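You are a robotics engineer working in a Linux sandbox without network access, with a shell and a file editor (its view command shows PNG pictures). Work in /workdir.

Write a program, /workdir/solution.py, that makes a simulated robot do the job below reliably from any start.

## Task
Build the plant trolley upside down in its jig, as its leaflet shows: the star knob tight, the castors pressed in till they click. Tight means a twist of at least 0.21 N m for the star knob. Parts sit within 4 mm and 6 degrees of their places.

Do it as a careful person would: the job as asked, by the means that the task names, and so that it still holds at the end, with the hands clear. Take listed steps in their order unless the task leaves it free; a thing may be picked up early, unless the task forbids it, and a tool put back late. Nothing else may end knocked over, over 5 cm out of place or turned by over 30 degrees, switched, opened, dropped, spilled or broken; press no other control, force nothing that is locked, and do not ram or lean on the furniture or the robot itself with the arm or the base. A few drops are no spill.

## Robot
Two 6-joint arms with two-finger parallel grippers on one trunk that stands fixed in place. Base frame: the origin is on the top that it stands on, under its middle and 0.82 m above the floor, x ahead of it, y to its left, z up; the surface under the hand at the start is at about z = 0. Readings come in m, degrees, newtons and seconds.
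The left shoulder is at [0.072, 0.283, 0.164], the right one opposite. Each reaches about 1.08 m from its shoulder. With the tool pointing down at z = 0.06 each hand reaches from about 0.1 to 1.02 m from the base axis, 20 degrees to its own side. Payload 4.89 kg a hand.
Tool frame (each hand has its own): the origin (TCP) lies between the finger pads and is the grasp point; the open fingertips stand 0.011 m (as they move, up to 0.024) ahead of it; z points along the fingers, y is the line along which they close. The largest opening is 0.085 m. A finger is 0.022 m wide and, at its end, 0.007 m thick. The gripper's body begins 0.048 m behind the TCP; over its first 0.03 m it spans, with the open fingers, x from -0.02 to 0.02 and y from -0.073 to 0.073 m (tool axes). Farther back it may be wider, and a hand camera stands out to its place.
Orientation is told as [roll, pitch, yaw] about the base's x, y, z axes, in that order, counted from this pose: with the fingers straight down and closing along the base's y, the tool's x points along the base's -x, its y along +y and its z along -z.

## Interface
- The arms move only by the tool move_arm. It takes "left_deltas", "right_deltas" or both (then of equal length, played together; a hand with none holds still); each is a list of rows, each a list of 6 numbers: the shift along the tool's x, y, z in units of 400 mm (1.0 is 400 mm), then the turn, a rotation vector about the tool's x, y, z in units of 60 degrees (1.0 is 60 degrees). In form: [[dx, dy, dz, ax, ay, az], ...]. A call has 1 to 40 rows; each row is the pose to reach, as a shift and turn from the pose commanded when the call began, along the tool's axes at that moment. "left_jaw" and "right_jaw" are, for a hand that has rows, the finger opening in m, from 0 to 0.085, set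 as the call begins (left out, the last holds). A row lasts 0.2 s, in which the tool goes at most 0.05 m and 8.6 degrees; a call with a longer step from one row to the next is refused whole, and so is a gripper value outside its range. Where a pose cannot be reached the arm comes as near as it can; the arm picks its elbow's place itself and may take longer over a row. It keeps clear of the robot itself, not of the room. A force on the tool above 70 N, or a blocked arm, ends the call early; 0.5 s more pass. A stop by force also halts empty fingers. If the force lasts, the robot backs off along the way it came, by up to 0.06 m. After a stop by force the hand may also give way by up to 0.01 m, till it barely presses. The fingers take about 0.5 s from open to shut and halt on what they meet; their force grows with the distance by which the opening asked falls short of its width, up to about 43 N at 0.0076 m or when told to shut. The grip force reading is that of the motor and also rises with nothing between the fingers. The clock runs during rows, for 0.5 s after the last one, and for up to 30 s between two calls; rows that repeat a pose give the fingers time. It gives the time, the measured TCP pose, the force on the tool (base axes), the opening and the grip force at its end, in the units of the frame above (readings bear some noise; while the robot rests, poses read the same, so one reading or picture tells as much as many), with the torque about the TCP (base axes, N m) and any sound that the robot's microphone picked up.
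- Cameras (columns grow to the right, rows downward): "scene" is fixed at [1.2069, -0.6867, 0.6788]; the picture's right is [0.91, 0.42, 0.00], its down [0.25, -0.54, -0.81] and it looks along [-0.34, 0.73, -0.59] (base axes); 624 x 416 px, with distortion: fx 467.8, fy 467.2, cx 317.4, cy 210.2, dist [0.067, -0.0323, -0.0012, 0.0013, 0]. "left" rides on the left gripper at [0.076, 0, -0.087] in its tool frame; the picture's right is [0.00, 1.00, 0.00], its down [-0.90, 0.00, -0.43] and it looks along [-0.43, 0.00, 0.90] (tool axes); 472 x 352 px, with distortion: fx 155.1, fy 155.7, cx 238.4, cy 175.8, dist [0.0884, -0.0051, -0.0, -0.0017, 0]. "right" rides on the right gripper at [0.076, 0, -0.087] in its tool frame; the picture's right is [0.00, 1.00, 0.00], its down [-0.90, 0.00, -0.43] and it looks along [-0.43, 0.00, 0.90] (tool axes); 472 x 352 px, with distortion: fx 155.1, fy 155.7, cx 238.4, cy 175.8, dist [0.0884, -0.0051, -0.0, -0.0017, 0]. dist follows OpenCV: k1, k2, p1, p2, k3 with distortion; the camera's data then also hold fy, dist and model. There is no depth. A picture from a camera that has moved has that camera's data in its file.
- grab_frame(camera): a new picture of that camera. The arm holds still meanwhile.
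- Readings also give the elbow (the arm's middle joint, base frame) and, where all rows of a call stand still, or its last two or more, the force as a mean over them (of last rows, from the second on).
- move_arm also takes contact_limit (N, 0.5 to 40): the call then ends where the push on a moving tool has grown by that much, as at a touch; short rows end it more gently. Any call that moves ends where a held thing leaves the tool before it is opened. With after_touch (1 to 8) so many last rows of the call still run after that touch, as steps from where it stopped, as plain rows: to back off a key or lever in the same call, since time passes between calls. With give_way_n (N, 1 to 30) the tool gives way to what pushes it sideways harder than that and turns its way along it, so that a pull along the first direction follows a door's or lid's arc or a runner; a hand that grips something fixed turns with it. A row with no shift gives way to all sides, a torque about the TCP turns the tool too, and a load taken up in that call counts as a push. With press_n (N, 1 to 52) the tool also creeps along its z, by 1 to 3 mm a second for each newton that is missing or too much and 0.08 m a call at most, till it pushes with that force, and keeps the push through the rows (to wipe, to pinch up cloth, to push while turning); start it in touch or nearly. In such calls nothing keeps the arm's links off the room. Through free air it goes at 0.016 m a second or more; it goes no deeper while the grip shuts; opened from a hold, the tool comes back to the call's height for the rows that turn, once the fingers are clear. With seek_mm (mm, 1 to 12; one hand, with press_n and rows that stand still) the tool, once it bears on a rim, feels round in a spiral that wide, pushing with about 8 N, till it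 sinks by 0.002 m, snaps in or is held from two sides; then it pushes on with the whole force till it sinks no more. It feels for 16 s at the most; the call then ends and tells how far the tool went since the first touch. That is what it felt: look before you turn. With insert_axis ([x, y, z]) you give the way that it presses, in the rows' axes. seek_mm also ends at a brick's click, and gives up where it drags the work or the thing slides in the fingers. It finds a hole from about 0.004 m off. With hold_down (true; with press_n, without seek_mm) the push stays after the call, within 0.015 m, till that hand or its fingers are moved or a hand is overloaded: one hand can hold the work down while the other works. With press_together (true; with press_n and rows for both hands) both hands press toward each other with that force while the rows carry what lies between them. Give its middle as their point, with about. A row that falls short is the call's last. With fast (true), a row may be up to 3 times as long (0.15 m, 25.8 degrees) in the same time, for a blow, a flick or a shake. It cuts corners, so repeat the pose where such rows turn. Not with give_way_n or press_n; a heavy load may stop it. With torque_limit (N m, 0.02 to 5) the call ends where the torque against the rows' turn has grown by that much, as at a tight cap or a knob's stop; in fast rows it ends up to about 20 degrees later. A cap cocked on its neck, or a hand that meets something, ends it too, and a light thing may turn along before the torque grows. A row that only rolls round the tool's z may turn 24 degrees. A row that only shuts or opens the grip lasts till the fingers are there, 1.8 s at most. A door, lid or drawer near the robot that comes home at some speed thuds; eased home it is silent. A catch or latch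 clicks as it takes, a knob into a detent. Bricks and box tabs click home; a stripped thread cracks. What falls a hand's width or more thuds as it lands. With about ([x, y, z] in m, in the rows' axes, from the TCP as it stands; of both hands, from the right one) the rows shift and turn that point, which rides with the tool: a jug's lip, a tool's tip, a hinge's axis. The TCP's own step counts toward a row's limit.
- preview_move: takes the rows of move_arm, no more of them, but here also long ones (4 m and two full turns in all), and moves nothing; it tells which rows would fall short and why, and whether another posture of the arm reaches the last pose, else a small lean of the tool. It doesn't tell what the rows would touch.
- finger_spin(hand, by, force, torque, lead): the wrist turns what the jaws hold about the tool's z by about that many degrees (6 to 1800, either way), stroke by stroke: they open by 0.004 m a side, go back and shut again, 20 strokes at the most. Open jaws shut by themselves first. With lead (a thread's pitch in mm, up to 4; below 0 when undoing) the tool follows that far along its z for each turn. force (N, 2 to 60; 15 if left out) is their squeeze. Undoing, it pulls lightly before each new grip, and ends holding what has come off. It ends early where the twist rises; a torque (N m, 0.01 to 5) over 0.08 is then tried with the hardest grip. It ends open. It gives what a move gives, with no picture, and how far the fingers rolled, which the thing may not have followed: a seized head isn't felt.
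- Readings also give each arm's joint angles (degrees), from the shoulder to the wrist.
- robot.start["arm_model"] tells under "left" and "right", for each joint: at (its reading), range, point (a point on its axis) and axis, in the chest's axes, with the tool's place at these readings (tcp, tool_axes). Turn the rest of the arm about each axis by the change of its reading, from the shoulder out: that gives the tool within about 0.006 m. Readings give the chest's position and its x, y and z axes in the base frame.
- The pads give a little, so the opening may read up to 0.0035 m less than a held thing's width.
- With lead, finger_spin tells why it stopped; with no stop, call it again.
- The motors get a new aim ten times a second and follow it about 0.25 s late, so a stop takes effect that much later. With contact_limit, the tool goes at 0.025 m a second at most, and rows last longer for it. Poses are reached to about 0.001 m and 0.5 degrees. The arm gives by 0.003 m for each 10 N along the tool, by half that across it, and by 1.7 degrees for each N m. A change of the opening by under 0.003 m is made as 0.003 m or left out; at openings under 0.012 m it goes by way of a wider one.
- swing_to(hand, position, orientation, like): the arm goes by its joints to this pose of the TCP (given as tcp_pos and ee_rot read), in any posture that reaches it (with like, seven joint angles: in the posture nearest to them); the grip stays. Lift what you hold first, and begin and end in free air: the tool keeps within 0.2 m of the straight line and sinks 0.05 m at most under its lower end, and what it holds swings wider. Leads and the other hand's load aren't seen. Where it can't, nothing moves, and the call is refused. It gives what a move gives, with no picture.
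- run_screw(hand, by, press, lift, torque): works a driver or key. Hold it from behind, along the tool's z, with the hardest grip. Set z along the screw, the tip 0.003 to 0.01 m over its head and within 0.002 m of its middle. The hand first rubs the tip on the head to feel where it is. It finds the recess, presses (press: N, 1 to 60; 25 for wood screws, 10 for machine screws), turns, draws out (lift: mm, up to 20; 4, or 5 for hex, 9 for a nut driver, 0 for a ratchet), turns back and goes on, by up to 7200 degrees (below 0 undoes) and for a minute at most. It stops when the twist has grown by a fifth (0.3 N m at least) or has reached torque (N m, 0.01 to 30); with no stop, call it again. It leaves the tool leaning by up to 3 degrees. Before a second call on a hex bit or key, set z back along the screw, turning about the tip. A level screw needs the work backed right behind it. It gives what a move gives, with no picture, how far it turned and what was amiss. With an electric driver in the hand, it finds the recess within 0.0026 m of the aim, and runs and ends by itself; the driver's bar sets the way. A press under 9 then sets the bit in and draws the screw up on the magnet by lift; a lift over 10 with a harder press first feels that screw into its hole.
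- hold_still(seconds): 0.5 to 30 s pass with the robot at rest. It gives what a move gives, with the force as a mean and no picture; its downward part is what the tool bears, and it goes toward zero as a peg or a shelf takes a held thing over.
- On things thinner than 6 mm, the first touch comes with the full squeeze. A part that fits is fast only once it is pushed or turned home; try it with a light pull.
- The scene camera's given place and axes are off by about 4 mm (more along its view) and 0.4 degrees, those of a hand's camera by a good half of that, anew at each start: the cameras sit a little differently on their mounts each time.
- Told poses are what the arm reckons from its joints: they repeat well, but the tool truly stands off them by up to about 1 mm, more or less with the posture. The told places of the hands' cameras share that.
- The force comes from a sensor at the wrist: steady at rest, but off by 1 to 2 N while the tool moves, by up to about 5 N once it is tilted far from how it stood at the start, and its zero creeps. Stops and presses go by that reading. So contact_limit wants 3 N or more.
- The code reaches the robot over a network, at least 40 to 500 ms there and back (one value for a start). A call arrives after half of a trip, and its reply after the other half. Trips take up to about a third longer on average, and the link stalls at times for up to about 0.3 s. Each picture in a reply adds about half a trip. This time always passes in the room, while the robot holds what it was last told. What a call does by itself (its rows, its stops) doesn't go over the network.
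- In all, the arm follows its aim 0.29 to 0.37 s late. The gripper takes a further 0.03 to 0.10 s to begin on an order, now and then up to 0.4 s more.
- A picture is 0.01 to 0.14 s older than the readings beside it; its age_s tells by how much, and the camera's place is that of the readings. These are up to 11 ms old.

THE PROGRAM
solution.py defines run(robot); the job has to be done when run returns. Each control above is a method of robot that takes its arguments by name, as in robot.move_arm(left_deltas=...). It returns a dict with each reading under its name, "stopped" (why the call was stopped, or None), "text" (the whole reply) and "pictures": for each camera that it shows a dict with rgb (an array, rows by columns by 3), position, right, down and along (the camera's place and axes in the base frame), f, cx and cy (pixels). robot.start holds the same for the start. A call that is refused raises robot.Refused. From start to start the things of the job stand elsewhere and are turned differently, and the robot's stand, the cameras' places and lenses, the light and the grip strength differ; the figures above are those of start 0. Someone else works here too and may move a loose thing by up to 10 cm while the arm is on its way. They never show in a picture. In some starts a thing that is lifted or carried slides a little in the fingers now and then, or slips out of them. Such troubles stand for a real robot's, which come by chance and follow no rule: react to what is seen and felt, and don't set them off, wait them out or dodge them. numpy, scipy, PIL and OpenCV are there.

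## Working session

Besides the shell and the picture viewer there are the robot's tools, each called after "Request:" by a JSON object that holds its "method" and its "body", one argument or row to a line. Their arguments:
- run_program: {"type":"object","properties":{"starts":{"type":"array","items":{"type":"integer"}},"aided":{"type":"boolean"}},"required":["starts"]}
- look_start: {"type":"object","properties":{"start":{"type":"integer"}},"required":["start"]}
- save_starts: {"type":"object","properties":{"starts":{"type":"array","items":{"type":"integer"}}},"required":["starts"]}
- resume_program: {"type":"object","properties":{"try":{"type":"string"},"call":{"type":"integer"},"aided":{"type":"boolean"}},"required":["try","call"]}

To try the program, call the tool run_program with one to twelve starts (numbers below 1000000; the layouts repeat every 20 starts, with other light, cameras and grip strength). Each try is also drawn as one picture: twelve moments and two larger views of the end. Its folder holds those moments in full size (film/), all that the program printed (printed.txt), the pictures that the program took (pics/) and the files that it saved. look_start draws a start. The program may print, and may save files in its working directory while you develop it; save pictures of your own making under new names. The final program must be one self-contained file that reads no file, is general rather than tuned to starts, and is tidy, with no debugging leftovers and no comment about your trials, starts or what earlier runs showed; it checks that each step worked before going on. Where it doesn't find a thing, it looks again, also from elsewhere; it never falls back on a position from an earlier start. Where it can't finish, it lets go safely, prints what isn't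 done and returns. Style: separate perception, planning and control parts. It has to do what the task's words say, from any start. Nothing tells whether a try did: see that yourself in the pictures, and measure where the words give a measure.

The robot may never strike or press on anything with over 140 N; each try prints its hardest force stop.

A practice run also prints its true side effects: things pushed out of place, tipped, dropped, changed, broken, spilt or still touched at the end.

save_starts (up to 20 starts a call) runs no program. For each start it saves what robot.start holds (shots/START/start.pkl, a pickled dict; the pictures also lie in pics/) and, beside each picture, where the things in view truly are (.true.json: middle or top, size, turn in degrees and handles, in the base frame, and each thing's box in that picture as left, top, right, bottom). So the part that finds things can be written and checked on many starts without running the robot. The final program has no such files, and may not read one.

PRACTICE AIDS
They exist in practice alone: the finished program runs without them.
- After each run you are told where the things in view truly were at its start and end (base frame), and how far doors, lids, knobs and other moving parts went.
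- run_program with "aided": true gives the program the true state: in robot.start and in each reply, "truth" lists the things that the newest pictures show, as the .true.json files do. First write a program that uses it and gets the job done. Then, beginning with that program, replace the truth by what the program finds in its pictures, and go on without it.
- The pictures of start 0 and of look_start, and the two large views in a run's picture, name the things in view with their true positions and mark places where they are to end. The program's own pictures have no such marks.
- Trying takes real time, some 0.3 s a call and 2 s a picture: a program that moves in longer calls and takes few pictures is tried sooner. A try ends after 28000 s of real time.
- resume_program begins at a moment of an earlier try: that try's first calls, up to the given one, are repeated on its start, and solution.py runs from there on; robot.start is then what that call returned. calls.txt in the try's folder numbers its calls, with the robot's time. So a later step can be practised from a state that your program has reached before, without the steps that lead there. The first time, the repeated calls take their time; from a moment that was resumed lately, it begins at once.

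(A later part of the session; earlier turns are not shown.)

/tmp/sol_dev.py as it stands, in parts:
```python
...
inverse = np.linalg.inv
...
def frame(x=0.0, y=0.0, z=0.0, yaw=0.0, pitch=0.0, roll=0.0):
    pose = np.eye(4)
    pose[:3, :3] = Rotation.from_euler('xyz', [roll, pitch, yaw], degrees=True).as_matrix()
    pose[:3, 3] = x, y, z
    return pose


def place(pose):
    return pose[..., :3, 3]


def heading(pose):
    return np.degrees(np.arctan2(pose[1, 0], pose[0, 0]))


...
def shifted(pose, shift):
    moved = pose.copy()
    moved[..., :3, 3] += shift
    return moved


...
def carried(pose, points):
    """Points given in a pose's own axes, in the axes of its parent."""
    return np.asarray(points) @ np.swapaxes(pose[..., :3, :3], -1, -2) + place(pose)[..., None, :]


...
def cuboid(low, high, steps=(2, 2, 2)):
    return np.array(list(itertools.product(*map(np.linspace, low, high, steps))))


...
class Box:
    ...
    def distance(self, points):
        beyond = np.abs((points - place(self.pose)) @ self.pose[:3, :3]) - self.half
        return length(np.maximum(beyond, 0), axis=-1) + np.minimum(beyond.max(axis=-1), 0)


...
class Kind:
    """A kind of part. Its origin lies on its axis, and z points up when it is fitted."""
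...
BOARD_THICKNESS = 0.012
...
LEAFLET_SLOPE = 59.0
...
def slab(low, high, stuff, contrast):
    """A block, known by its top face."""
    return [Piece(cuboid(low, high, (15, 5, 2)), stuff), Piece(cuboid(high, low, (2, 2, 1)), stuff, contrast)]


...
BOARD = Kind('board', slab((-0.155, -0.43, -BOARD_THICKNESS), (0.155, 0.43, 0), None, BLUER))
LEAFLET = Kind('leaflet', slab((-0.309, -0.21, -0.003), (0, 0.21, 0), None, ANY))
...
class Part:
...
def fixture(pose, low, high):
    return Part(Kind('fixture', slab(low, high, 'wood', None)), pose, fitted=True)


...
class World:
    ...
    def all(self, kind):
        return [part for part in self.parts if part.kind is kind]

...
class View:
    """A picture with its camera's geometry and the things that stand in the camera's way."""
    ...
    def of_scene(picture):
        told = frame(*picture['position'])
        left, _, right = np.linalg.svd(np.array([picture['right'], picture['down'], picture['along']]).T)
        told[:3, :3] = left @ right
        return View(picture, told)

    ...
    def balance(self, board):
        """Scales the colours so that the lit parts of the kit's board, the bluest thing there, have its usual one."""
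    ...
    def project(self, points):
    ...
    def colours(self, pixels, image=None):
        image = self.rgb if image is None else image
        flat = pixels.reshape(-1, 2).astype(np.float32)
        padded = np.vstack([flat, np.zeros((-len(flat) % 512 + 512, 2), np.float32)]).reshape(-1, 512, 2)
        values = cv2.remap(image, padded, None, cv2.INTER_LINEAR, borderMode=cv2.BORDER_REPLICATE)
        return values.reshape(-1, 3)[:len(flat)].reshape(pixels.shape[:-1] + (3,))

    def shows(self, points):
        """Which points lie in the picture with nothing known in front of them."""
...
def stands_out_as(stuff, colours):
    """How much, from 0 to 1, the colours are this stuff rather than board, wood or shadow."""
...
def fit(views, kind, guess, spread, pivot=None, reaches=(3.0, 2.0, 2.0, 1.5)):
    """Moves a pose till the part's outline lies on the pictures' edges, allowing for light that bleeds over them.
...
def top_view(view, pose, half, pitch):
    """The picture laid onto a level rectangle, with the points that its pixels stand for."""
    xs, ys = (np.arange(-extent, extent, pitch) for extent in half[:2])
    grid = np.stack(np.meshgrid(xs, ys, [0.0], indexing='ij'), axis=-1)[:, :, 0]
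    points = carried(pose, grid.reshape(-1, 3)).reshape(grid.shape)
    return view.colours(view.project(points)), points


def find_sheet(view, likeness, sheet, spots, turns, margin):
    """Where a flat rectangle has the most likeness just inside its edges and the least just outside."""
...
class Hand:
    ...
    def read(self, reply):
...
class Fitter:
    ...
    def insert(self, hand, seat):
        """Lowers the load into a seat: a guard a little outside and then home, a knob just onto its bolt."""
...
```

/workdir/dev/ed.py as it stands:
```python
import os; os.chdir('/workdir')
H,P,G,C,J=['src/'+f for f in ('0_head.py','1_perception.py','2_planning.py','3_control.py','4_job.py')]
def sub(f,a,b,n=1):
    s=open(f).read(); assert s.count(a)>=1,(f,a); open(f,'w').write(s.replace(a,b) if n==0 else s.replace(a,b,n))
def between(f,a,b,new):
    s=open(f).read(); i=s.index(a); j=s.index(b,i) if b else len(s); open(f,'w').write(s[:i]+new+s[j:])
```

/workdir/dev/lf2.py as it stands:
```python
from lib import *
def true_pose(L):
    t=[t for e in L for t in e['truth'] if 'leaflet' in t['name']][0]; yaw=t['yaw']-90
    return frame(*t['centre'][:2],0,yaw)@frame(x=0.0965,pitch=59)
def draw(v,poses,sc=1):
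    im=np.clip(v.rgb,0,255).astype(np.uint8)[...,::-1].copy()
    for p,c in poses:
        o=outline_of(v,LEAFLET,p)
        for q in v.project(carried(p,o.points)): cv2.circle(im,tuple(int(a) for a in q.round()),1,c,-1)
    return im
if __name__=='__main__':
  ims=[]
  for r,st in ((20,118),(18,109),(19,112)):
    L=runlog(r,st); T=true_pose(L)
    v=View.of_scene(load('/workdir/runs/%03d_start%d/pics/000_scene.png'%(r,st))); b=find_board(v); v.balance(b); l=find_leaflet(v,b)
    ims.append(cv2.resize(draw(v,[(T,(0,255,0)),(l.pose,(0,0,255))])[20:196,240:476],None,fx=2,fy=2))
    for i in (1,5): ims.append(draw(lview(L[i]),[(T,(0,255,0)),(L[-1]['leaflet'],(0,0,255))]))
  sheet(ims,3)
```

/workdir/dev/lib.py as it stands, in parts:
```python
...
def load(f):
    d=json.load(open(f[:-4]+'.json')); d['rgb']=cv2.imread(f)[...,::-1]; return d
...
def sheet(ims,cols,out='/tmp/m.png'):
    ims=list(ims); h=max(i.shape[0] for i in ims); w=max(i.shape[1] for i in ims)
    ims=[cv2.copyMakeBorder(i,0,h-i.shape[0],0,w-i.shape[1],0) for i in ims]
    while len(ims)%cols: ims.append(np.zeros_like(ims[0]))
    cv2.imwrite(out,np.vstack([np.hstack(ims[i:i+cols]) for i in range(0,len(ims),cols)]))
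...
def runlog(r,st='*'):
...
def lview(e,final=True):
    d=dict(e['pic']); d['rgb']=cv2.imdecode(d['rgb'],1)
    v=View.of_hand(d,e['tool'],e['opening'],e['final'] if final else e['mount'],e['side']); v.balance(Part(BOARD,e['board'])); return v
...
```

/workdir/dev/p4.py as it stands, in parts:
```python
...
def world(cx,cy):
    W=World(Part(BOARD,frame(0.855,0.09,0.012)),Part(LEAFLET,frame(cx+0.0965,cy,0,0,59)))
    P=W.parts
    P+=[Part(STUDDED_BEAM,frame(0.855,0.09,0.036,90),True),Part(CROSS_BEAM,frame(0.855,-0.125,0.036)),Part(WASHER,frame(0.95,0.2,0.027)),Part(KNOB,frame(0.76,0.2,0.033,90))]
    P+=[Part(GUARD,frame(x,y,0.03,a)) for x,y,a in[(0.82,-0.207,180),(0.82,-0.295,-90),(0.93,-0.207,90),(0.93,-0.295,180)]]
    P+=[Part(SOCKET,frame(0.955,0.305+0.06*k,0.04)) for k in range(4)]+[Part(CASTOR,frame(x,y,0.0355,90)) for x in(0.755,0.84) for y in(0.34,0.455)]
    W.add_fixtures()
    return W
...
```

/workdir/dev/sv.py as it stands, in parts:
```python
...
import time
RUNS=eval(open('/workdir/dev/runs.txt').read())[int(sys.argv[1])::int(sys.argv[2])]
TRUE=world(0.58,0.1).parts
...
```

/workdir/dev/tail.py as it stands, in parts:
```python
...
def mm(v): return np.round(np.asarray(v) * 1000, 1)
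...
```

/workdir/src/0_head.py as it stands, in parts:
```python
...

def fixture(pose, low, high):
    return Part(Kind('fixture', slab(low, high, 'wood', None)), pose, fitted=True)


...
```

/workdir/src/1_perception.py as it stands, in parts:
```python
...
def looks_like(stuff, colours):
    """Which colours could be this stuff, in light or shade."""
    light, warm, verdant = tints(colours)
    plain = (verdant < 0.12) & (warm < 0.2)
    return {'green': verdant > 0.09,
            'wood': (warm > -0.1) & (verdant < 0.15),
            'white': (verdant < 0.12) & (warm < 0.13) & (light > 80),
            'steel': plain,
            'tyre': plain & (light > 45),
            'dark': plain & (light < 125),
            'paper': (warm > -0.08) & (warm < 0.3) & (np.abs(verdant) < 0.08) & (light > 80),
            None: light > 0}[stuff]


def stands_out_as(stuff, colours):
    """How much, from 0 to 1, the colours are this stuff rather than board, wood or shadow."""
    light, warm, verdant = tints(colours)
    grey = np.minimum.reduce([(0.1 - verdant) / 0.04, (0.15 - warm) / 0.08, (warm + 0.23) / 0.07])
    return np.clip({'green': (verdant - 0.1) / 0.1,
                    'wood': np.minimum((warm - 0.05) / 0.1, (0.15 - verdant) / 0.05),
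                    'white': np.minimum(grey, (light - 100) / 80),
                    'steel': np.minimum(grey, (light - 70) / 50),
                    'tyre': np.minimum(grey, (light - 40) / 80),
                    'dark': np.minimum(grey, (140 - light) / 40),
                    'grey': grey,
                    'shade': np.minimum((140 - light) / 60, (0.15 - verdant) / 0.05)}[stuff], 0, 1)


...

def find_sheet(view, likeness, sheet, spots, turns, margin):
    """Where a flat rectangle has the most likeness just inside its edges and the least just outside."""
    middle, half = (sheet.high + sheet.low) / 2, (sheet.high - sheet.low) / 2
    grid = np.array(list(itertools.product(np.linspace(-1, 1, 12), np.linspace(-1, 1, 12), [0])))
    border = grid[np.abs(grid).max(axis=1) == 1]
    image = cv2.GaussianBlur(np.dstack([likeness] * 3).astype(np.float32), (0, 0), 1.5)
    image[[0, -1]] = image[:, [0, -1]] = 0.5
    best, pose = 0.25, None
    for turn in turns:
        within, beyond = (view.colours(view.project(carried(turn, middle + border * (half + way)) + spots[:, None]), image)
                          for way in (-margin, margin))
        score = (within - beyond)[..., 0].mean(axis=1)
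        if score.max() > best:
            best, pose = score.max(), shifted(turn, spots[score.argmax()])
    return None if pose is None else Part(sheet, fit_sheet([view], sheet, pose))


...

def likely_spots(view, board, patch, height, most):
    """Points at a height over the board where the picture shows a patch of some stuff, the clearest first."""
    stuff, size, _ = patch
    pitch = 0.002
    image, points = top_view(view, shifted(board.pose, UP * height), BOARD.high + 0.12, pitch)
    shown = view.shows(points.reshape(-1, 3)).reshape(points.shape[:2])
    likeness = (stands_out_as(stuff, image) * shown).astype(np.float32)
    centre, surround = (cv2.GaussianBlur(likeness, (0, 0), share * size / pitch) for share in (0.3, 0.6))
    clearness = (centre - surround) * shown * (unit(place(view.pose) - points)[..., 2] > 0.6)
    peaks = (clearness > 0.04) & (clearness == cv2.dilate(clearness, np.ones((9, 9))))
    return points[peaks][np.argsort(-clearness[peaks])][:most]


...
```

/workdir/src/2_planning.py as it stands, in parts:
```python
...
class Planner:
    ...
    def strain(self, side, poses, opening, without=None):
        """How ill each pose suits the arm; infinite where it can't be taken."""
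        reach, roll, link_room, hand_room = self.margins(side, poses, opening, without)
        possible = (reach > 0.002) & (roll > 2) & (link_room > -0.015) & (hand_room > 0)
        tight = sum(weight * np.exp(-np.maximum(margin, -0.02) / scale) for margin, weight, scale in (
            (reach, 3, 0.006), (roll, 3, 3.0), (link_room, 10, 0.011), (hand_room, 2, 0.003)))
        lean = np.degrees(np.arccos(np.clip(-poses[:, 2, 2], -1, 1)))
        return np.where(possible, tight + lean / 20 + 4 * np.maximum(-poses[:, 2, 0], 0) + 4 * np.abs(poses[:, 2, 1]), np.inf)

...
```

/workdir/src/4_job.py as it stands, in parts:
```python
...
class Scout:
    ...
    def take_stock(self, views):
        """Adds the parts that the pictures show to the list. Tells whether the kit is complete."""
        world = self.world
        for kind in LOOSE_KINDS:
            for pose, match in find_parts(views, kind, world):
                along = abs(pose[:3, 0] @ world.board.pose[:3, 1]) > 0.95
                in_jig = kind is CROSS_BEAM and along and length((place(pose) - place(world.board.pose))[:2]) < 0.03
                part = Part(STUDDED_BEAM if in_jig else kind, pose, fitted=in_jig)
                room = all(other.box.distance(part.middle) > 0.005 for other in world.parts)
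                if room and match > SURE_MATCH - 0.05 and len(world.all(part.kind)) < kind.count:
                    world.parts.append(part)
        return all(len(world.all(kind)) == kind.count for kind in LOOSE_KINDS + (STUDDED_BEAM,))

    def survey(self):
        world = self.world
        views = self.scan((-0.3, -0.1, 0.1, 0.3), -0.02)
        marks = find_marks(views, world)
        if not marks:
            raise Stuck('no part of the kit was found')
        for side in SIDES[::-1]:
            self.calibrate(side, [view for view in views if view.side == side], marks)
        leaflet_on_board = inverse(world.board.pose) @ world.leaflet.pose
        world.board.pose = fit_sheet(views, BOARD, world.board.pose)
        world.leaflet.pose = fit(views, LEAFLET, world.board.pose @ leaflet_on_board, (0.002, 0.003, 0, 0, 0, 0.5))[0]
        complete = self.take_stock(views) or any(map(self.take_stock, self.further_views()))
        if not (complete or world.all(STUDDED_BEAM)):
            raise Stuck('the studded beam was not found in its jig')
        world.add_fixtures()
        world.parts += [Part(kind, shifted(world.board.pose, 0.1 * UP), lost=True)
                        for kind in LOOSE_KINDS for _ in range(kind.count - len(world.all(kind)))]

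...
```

View /tmp/m.png

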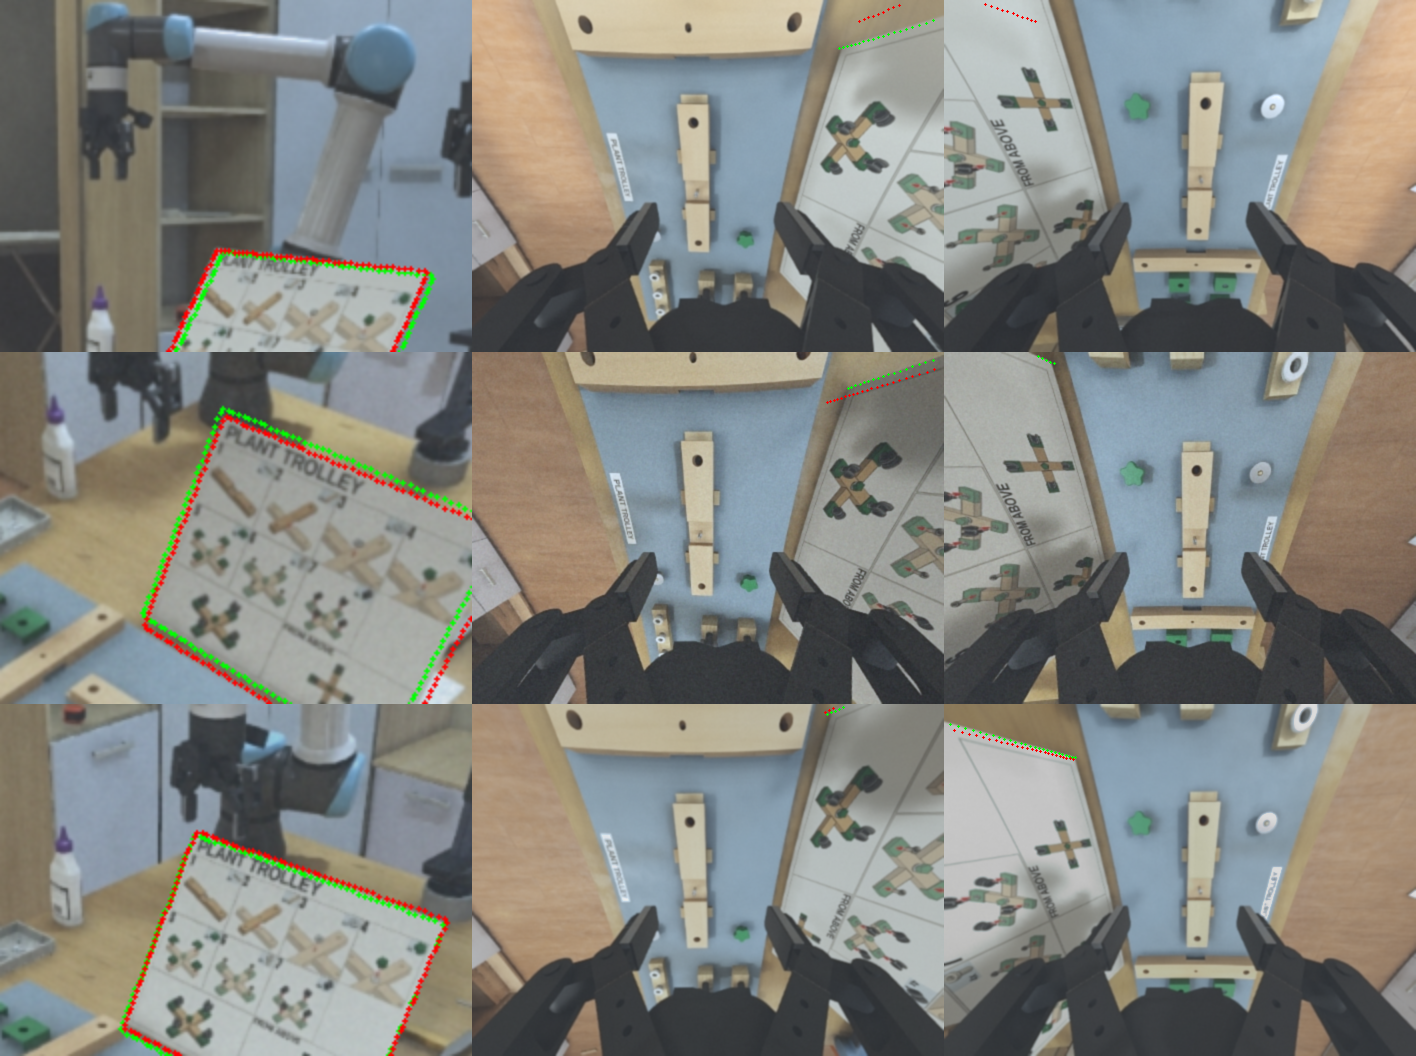

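```bash
cd /workdir && cat > /tmp/e.py <<'E'
import sys; sys.path.insert(0,'/workdir/dev')
from ed import *
between(P,'def find_sheet(','def likely_spots','''def find_sheet(views, stuff, sheet, guess, reach, step):
    """Where near a guess a rectangle has the most of its stuff just inside its edges and the least just outside, or None.

    reach tells how far to look: two level shifts and a turn.
    """
    middle, half = (sheet.high + sheet.low) / 2, (sheet.high - sheet.low) / 2
    grid = cuboid((-1, -1, 0), (1, 1, 0), (16, 16, 1))
    border = grid[np.abs(grid).max(axis=1) == 1]
    steps = [np.arange(-extent, extent + 1e-6, pitch) for extent, pitch in zip(reach, (step, step, 200 * step))]
    shifts = np.array(list(itertools.product(*steps[:2], [0.0])))
    turns = [shifted(frame(yaw=yaw) @ shifted(guess, -place(guess)), place(guess)) for yaw in steps[2]]
    scores = np.zeros((len(turns), len(shifts)))
    for view in views:
        image = cv2.GaussianBlur(np.dstack([stands_out_as(stuff, view.rgb)] * 3).astype(np.float32), (0, 0), 1.5)
        image[[0, -1]] = image[:, [0, -1]] = 0.5
        for (number, turn), way in itertools.product(enumerate(turns), (-1, 1)):
            pixels = view.project(carried(turn, middle + border * (half + way * step)) + shifts[:, None])
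            scores[number] -= way * view.colours(pixels, image)[..., 0].mean(axis=1)
    turn, shift = np.unravel_index(scores.argmax(), scores.shape)
    return shifted(turns[turn], shifts[shift]) if scores.max() > 0.25 else None


def fit_sheet(views, sheet, guess):
    return fit(views, sheet, guess, (0.01, 0.01, 0, 0, 0, 2), reaches=(12.0, 8.0, 5.0, 3.0, 2.0))[0]


def find_board(view):
    """The kit's board, cool-coloured on the warm table within the hands' reach, or None."""
    pose = find_sheet([view], 'cool', BOARD, frame(0.75, 0.0, BOARD_THICKNESS), (0.35, 0.4, 12), 0.015)
    return None if pose is None else Part(BOARD, fit_sheet([view], BOARD, pose))


def find_leaflet(view, board):
    """The leaflet that leans behind the board, or None."""
    behind = board.pose @ frame(BOARD.low[0] - 0.09, 0.0, -BOARD_THICKNESS, pitch=LEAFLET_SLOPE)
    pose = find_sheet([view], 'paper', LEAFLET, behind, (0.11, 0.4, 10), 0.01)
    return None if pose is None else Part(LEAFLET, fit_sheet([view], LEAFLET, pose))


def sight_leaflet(views, leaflet):
    """Brings the leaflet's pose up to date from pictures taken over the board."""
    for reach, step in (((0.04, 0.04, 4), 0.005), ((0.006, 0.006, 1.2), 0.0015)):
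        pose = find_sheet(views, 'paper', LEAFLET, leaflet.pose, reach, step)
        leaflet.pose = leaflet.pose if pose is None else pose


def find_labels(views, board):
    """White strips that are stuck on the board and could be taken for parts."""
    pitch, total, count = 0.002, 0.0, 0.0
    for view in views:
        image, points = top_view(view, board.pose, BOARD.high, pitch)
        shown = view.shows(points.reshape(-1, 3)).reshape(points.shape[:2])
        total, count = total + shown * stands_out_as('white', image), count + shown
    white = cv2.morphologyEx((total > 0.3 * (count + 1)).astype(np.uint8), cv2.MORPH_CLOSE, np.ones((7, 7)))
    boxes = cv2.connectedComponentsWithStats(white)[2][1:, [1, 0, 3, 2]] * pitch
    return [fixture(board.pose @ frame(*box[:2] - BOARD.high[:2]), (-pitch, -pitch, -pitch), (*box[2:], 0), 'white')
            for box in boxes if box[2:].max() > 0.05]


''')
sub(P,"""            'paper': (warm > -0.08) & (warm < 0.3) & (np.abs(verdant) < 0.08) & (light > 80),
""","")
sub(P,"""                    'grey': grey,
""","""                    'paper': np.minimum.reduce([grey, (warm + 0.14) / 0.06, (light - 60) / 30]),
                    'cool': 1 + -warm / 0.4,
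""".replace("1 + -warm","1 - warm"))
sub(H,"""def fixture(pose, low, high):
    return Part(Kind('fixture', slab(low, high, 'wood', None)), pose, fitted=True)""","""def fixture(pose, low, high, stuff='wood'):
    return Part(Kind('fixture', slab(low, high, stuff, None)), pose, fitted=True)""")
sub(J,'''        leaflet_on_board = inverse(world.board.pose) @ world.leaflet.pose
        world.board.pose = fit_sheet(views, BOARD, world.board.pose)
        world.leaflet.pose = fit(views, LEAFLET, world.board.pose @ leaflet_on_board, (0.002, 0.003, 0, 0, 0, 0.5))[0]
''','''        world.board.pose = fit_sheet(views, BOARD, world.board.pose)
        world.fixtures = find_labels(views, world.board)
        sight_leaflet(views, world.leaflet)
''')
sub(J,'''                room = all(other.box.distance(part.middle) > 0.005 for other in world.parts)
''','''                room = all(other.box.distance(part.middle) > 0.005 for other in world.parts)
                room &= all(label.box.distance(part.middle) > 0.03 for label in world.fixtures)
''')
sub(G,"(link_room > -0.015)","(link_room > 0.002)")
E
python3 /tmp/e.py; grep -n "'grey'" src/*.py; cd dev; cat > lf.py <<'E'
from lf2 import *
import time
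for r,st in eval(open('runs.txt').read())[5:]:
    L=runlog(r,st); T=true_pose(L); t0=time.time()
    v=View.of_scene(load('/workdir/runs/%03d_start%d/pics/000_scene.png'%(r,st))); b=find_board(v); v.balance(b); l=find_leaflet(v,b); t1=time.time()
    err=lambda q:(mm(place(q)-place(T))[:2].tolist(),round(heading(q)-heading(T),1))
    s=err(l.pose); V=[lview(e) for e in L[:14]]; B=fit_sheet(V,BOARD,b.pose); t2=time.time(); sight_leaflet(V,l); t3=time.time()
    labs=find_labels(V,Part(BOARD,B))
    print(r,st,'scene',s,'final',err(l.pose),'board',mm(place(B))[:2],'labels',[(mm(x.middle)[:2].tolist(),mm(2*x.box.half)[:2].tolist()) for x in labs],'%.1f %.1f s'%(t1-t0,t3-t2))
E
python3 lf.py | sed 's/np.float64//g'
```

```text
17 105 scene ([7.9, -0.7], (2.4)) final ([-2.1, 1.3], (0.3)) board [854.8  89.8] labels [([854.0, -207.2], [312.0, 270.0]), ([700.8, 79.8], [6.0, 108.0]), ([743.6, 409.8], [44.0, 96.0]), ([857.6, 406.8], [92.0, 210.0]), ([858.8, 33.8], [74.0, 224.0]), ([862.8, 135.8], [66.0, 220.0]), ([938.7, 210.9], [142.0, 618.0]), ([959.7, 192.9], [40.0, 54.0])] 0.4 0.4 s
17 106 scene ([7.0, 9.5], (-1.9)) final ([-1.5, 1.0], (0.1)) board [855.1  89.5] labels [([854.0, 33.5], [312.0, 752.0]), ([733.1, 445.5], [14.0, 64.0]), ([839.1, 329.5], [46.0, 60.0]), ([862.1, 407.5], [88.0, 112.0]), ([862.1, 188.5], [68.0, 118.0]), ([836.0, -24.5], [12.0, 84.0]), ([833.1, 88.5], [6.0, 90.0]), ([927.1, 210.5], [166.0, 618.0]), ([879.1, 96.5], [6.0, 54.0]), ([961.1, 191.5], [42.0, 56.0])] 0.4 0.4 s
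18 107 scene ([-8.7, -7.1], (1.2)) final ([-3.7, -0.6], (0.2)) board [854.7  90.1] labels [([756.8, -6.0], [118.0, 672.0]), ([729.3, 421.0], [8.0, 82.0]), ([890.6, 211.2], [238.0, 618.0]), ([919.0, -245.8], [182.0, 192.0]), ([831.7, 89.1], [8.0, 90.0]), ([855.6, 204.1], [56.0, 84.0]), ([838.8, -26.9], [14.0, 78.0])] 0.4 0.4 s
18 108 scene ([12.9, 7.9], (0.1)) final ([-2.1, 1.4], (0.1)) board [854.5  90.2] labels [([746.5, -246.8], [98.0, 190.0]), ([705.5, -101.9], [16.0, 76.0]), ([700.5, 142.1], [6.0, 360.0]), ([746.5, 422.2], [42.0, 76.0]), ([887.5, 206.2], [244.0, 628.0]), ([823.5, 341.2], [16.0, 54.0]), ([857.5, 90.2], [76.0, 312.0]), ([927.5, -244.8], [164.0, 194.0]), ([878.5, 348.2], [54.0, 72.0])] 0.4 0.4 s
18 109 scene ([16.7, 18.0], (0.2)) final ([-1.8, 0.0], (0.2)) board [855.1  88.8] labels [([750.3, 4.5], [104.0, 696.0]), ([745.1, 424.5], [40.0, 64.0]), ([892.7, 209.9], [234.0, 618.0]), ([835.4, -23.3], [10.0, 84.0]), ([834.1, 88.7], [8.0, 92.0]), ([862.8, 203.8], [66.0, 86.0]), ([937.1, -246.0], [148.0, 194.0])] 0.4 0.4 s
18 110 scene ([-2.8, -3.9], (0.7)) final ([-2.8, 1.1], (-0.3)) board [854.8  89.9] labels [([853.9, -4.1], [312.0, 676.0]), ([740.6, 337.8], [34.0, 60.0]), ([726.6, 420.8], [10.0, 78.0]), ([796.5, 517.9], [58.0, 4.0]), ([862.6, 345.9], [90.0, 80.0]), ([821.6, 415.9], [8.0, 68.0]), ([835.9, -26.1], [12.0, 80.0]), ([832.8, 87.9], [6.0, 88.0]), ([854.7, 203.9], [50.0, 84.0]), ([932.7, 212.0], [154.0, 616.0]), ([957.7, 195.0], [36.0, 54.0])] 0.4 0.4 s
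19 111 scene ([-1.4, -8.6], (-0.5)) final ([-2.9, 1.4], (0.5)) board [854.8  89.5] labels [([750.7, -204.5], [106.0, 276.0]), ([700.8, 152.5], [6.0, 338.0]), ([737.8, 420.5], [24.0, 78.0]), ([824.8, 342.5], [10.0, 58.0]), ([864.8, 386.5], [90.0, 146.0]), ([835.8, -31.5], [8.0, 90.0]), ([832.8, 87.5], [6.0, 88.0]), ([862.8, 205.5], [66.0, 84.0]), ([921.7, -244.5], [176.0, 196.0]), ([899.8, 488.5], [88.0, 62.0]), ([981.8, 211.5], [56.0, 616.0])] 0.4 0.4 s
19 112 scene ([-12.1, -3.6], (0.7)) final ([-2.1, -0.1], (-0.6)) board [854.8  89.6] labels [([749.0, -250.4], [102.0, 184.0]), ([702.8, 86.5], [10.0, 462.0]), ([746.6, 426.6], [42.0, 62.0]), ([914.8, 205.6], [190.0, 628.0]), ([839.8, 35.6], [36.0, 204.0]), ([861.8, 91.6], [68.0, 312.0]), ([921.0, -243.4], [178.0, 198.0])] 0.4 0.6 s
19 113 scene ([5.0, -5.0], (1.3)) final ([3.5, 1.5], (-0.0)) board [855.  90.] labels [([854.1, -226.0], [312.0, 232.0]), ([750.8, 428.9], [46.0, 94.0]), ([828.0, 99.9], [20.0, 112.0]), ([839.8, 329.9], [44.0, 60.0]), ([847.8, 419.9], [56.0, 88.0]), ([914.9, 212.0], [190.0, 616.0]), ([837.0, -22.1], [14.0, 84.0]), ([840.9, 202.9], [22.0, 86.0]), ([881.9, 205.0], [32.0, 82.0]), ([879.0, 102.0], [6.0, 56.0]), ([958.9, 190.0], [38.0, 60.0])] 0.4 0.4 s
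19 114 scene ([-20.0, -4.1], (-0.1)) final ([-1.5, -0.6], (-0.4)) board [854.7  89.5] labels [([755.7, -12.5], [116.0, 660.0]), ([729.8, 423.5], [8.0, 84.0]), ([847.8, 409.5], [56.0, 196.0]), ([920.7, -244.5], [178.0, 196.0]), ([837.7, -32.5], [12.0, 88.0]), ([832.7, 88.5], [6.0, 86.0]), ([856.7, 206.5], [54.0, 78.0]), ([881.7, 93.5], [8.0, 64.0]), ([912.8, 517.5], [58.0, 4.0]), ([982.8, 210.4], [54.0, 618.0])] 0.5 0.4 s
19 116 scene ([-7.3, 4.6], (-1.0)) final ([-2.3, -0.4], (0.3)) board [854.6  89.9] labels [([755.8, -203.2], [116.0, 278.0]), ([700.5, 155.8], [6.0, 336.0]), ([729.4, 420.8], [8.0, 78.0]), ([802.4, 415.9], [66.0, 208.0]), ([831.6, 89.9], [8.0, 88.0]), ([856.5, 206.9], [58.0, 82.0]), ([837.7, -27.1], [12.0, 78.0]), ([922.8, -247.0], [174.0, 190.0]), ([867.3, 426.9], [20.0, 74.0]), ([933.5, 212.0], [152.0, 616.0])] 0.3 0.4 sTraceback (most recent call last):
  File "/workdir/dev/lf.py", line 4, in <module>
    L=runlog(r,st); T=true_pose(L); t0=time.time()
                      ~~~~~~~~~^^^
  File "/workdir/dev/lf2.py", line 3, in true_pose
    t=[t for e in L for t in e['truth'] if 'leaflet' in t['name']][0]; yaw=t['yaw']-90
      ~~~~~~~~~~~~~~~~~~~~~~~~~~~~~~~~~~~~~~~~~~~~~~~~~~~~~~~~~~~~^^^
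IndexError: list index out of range
```

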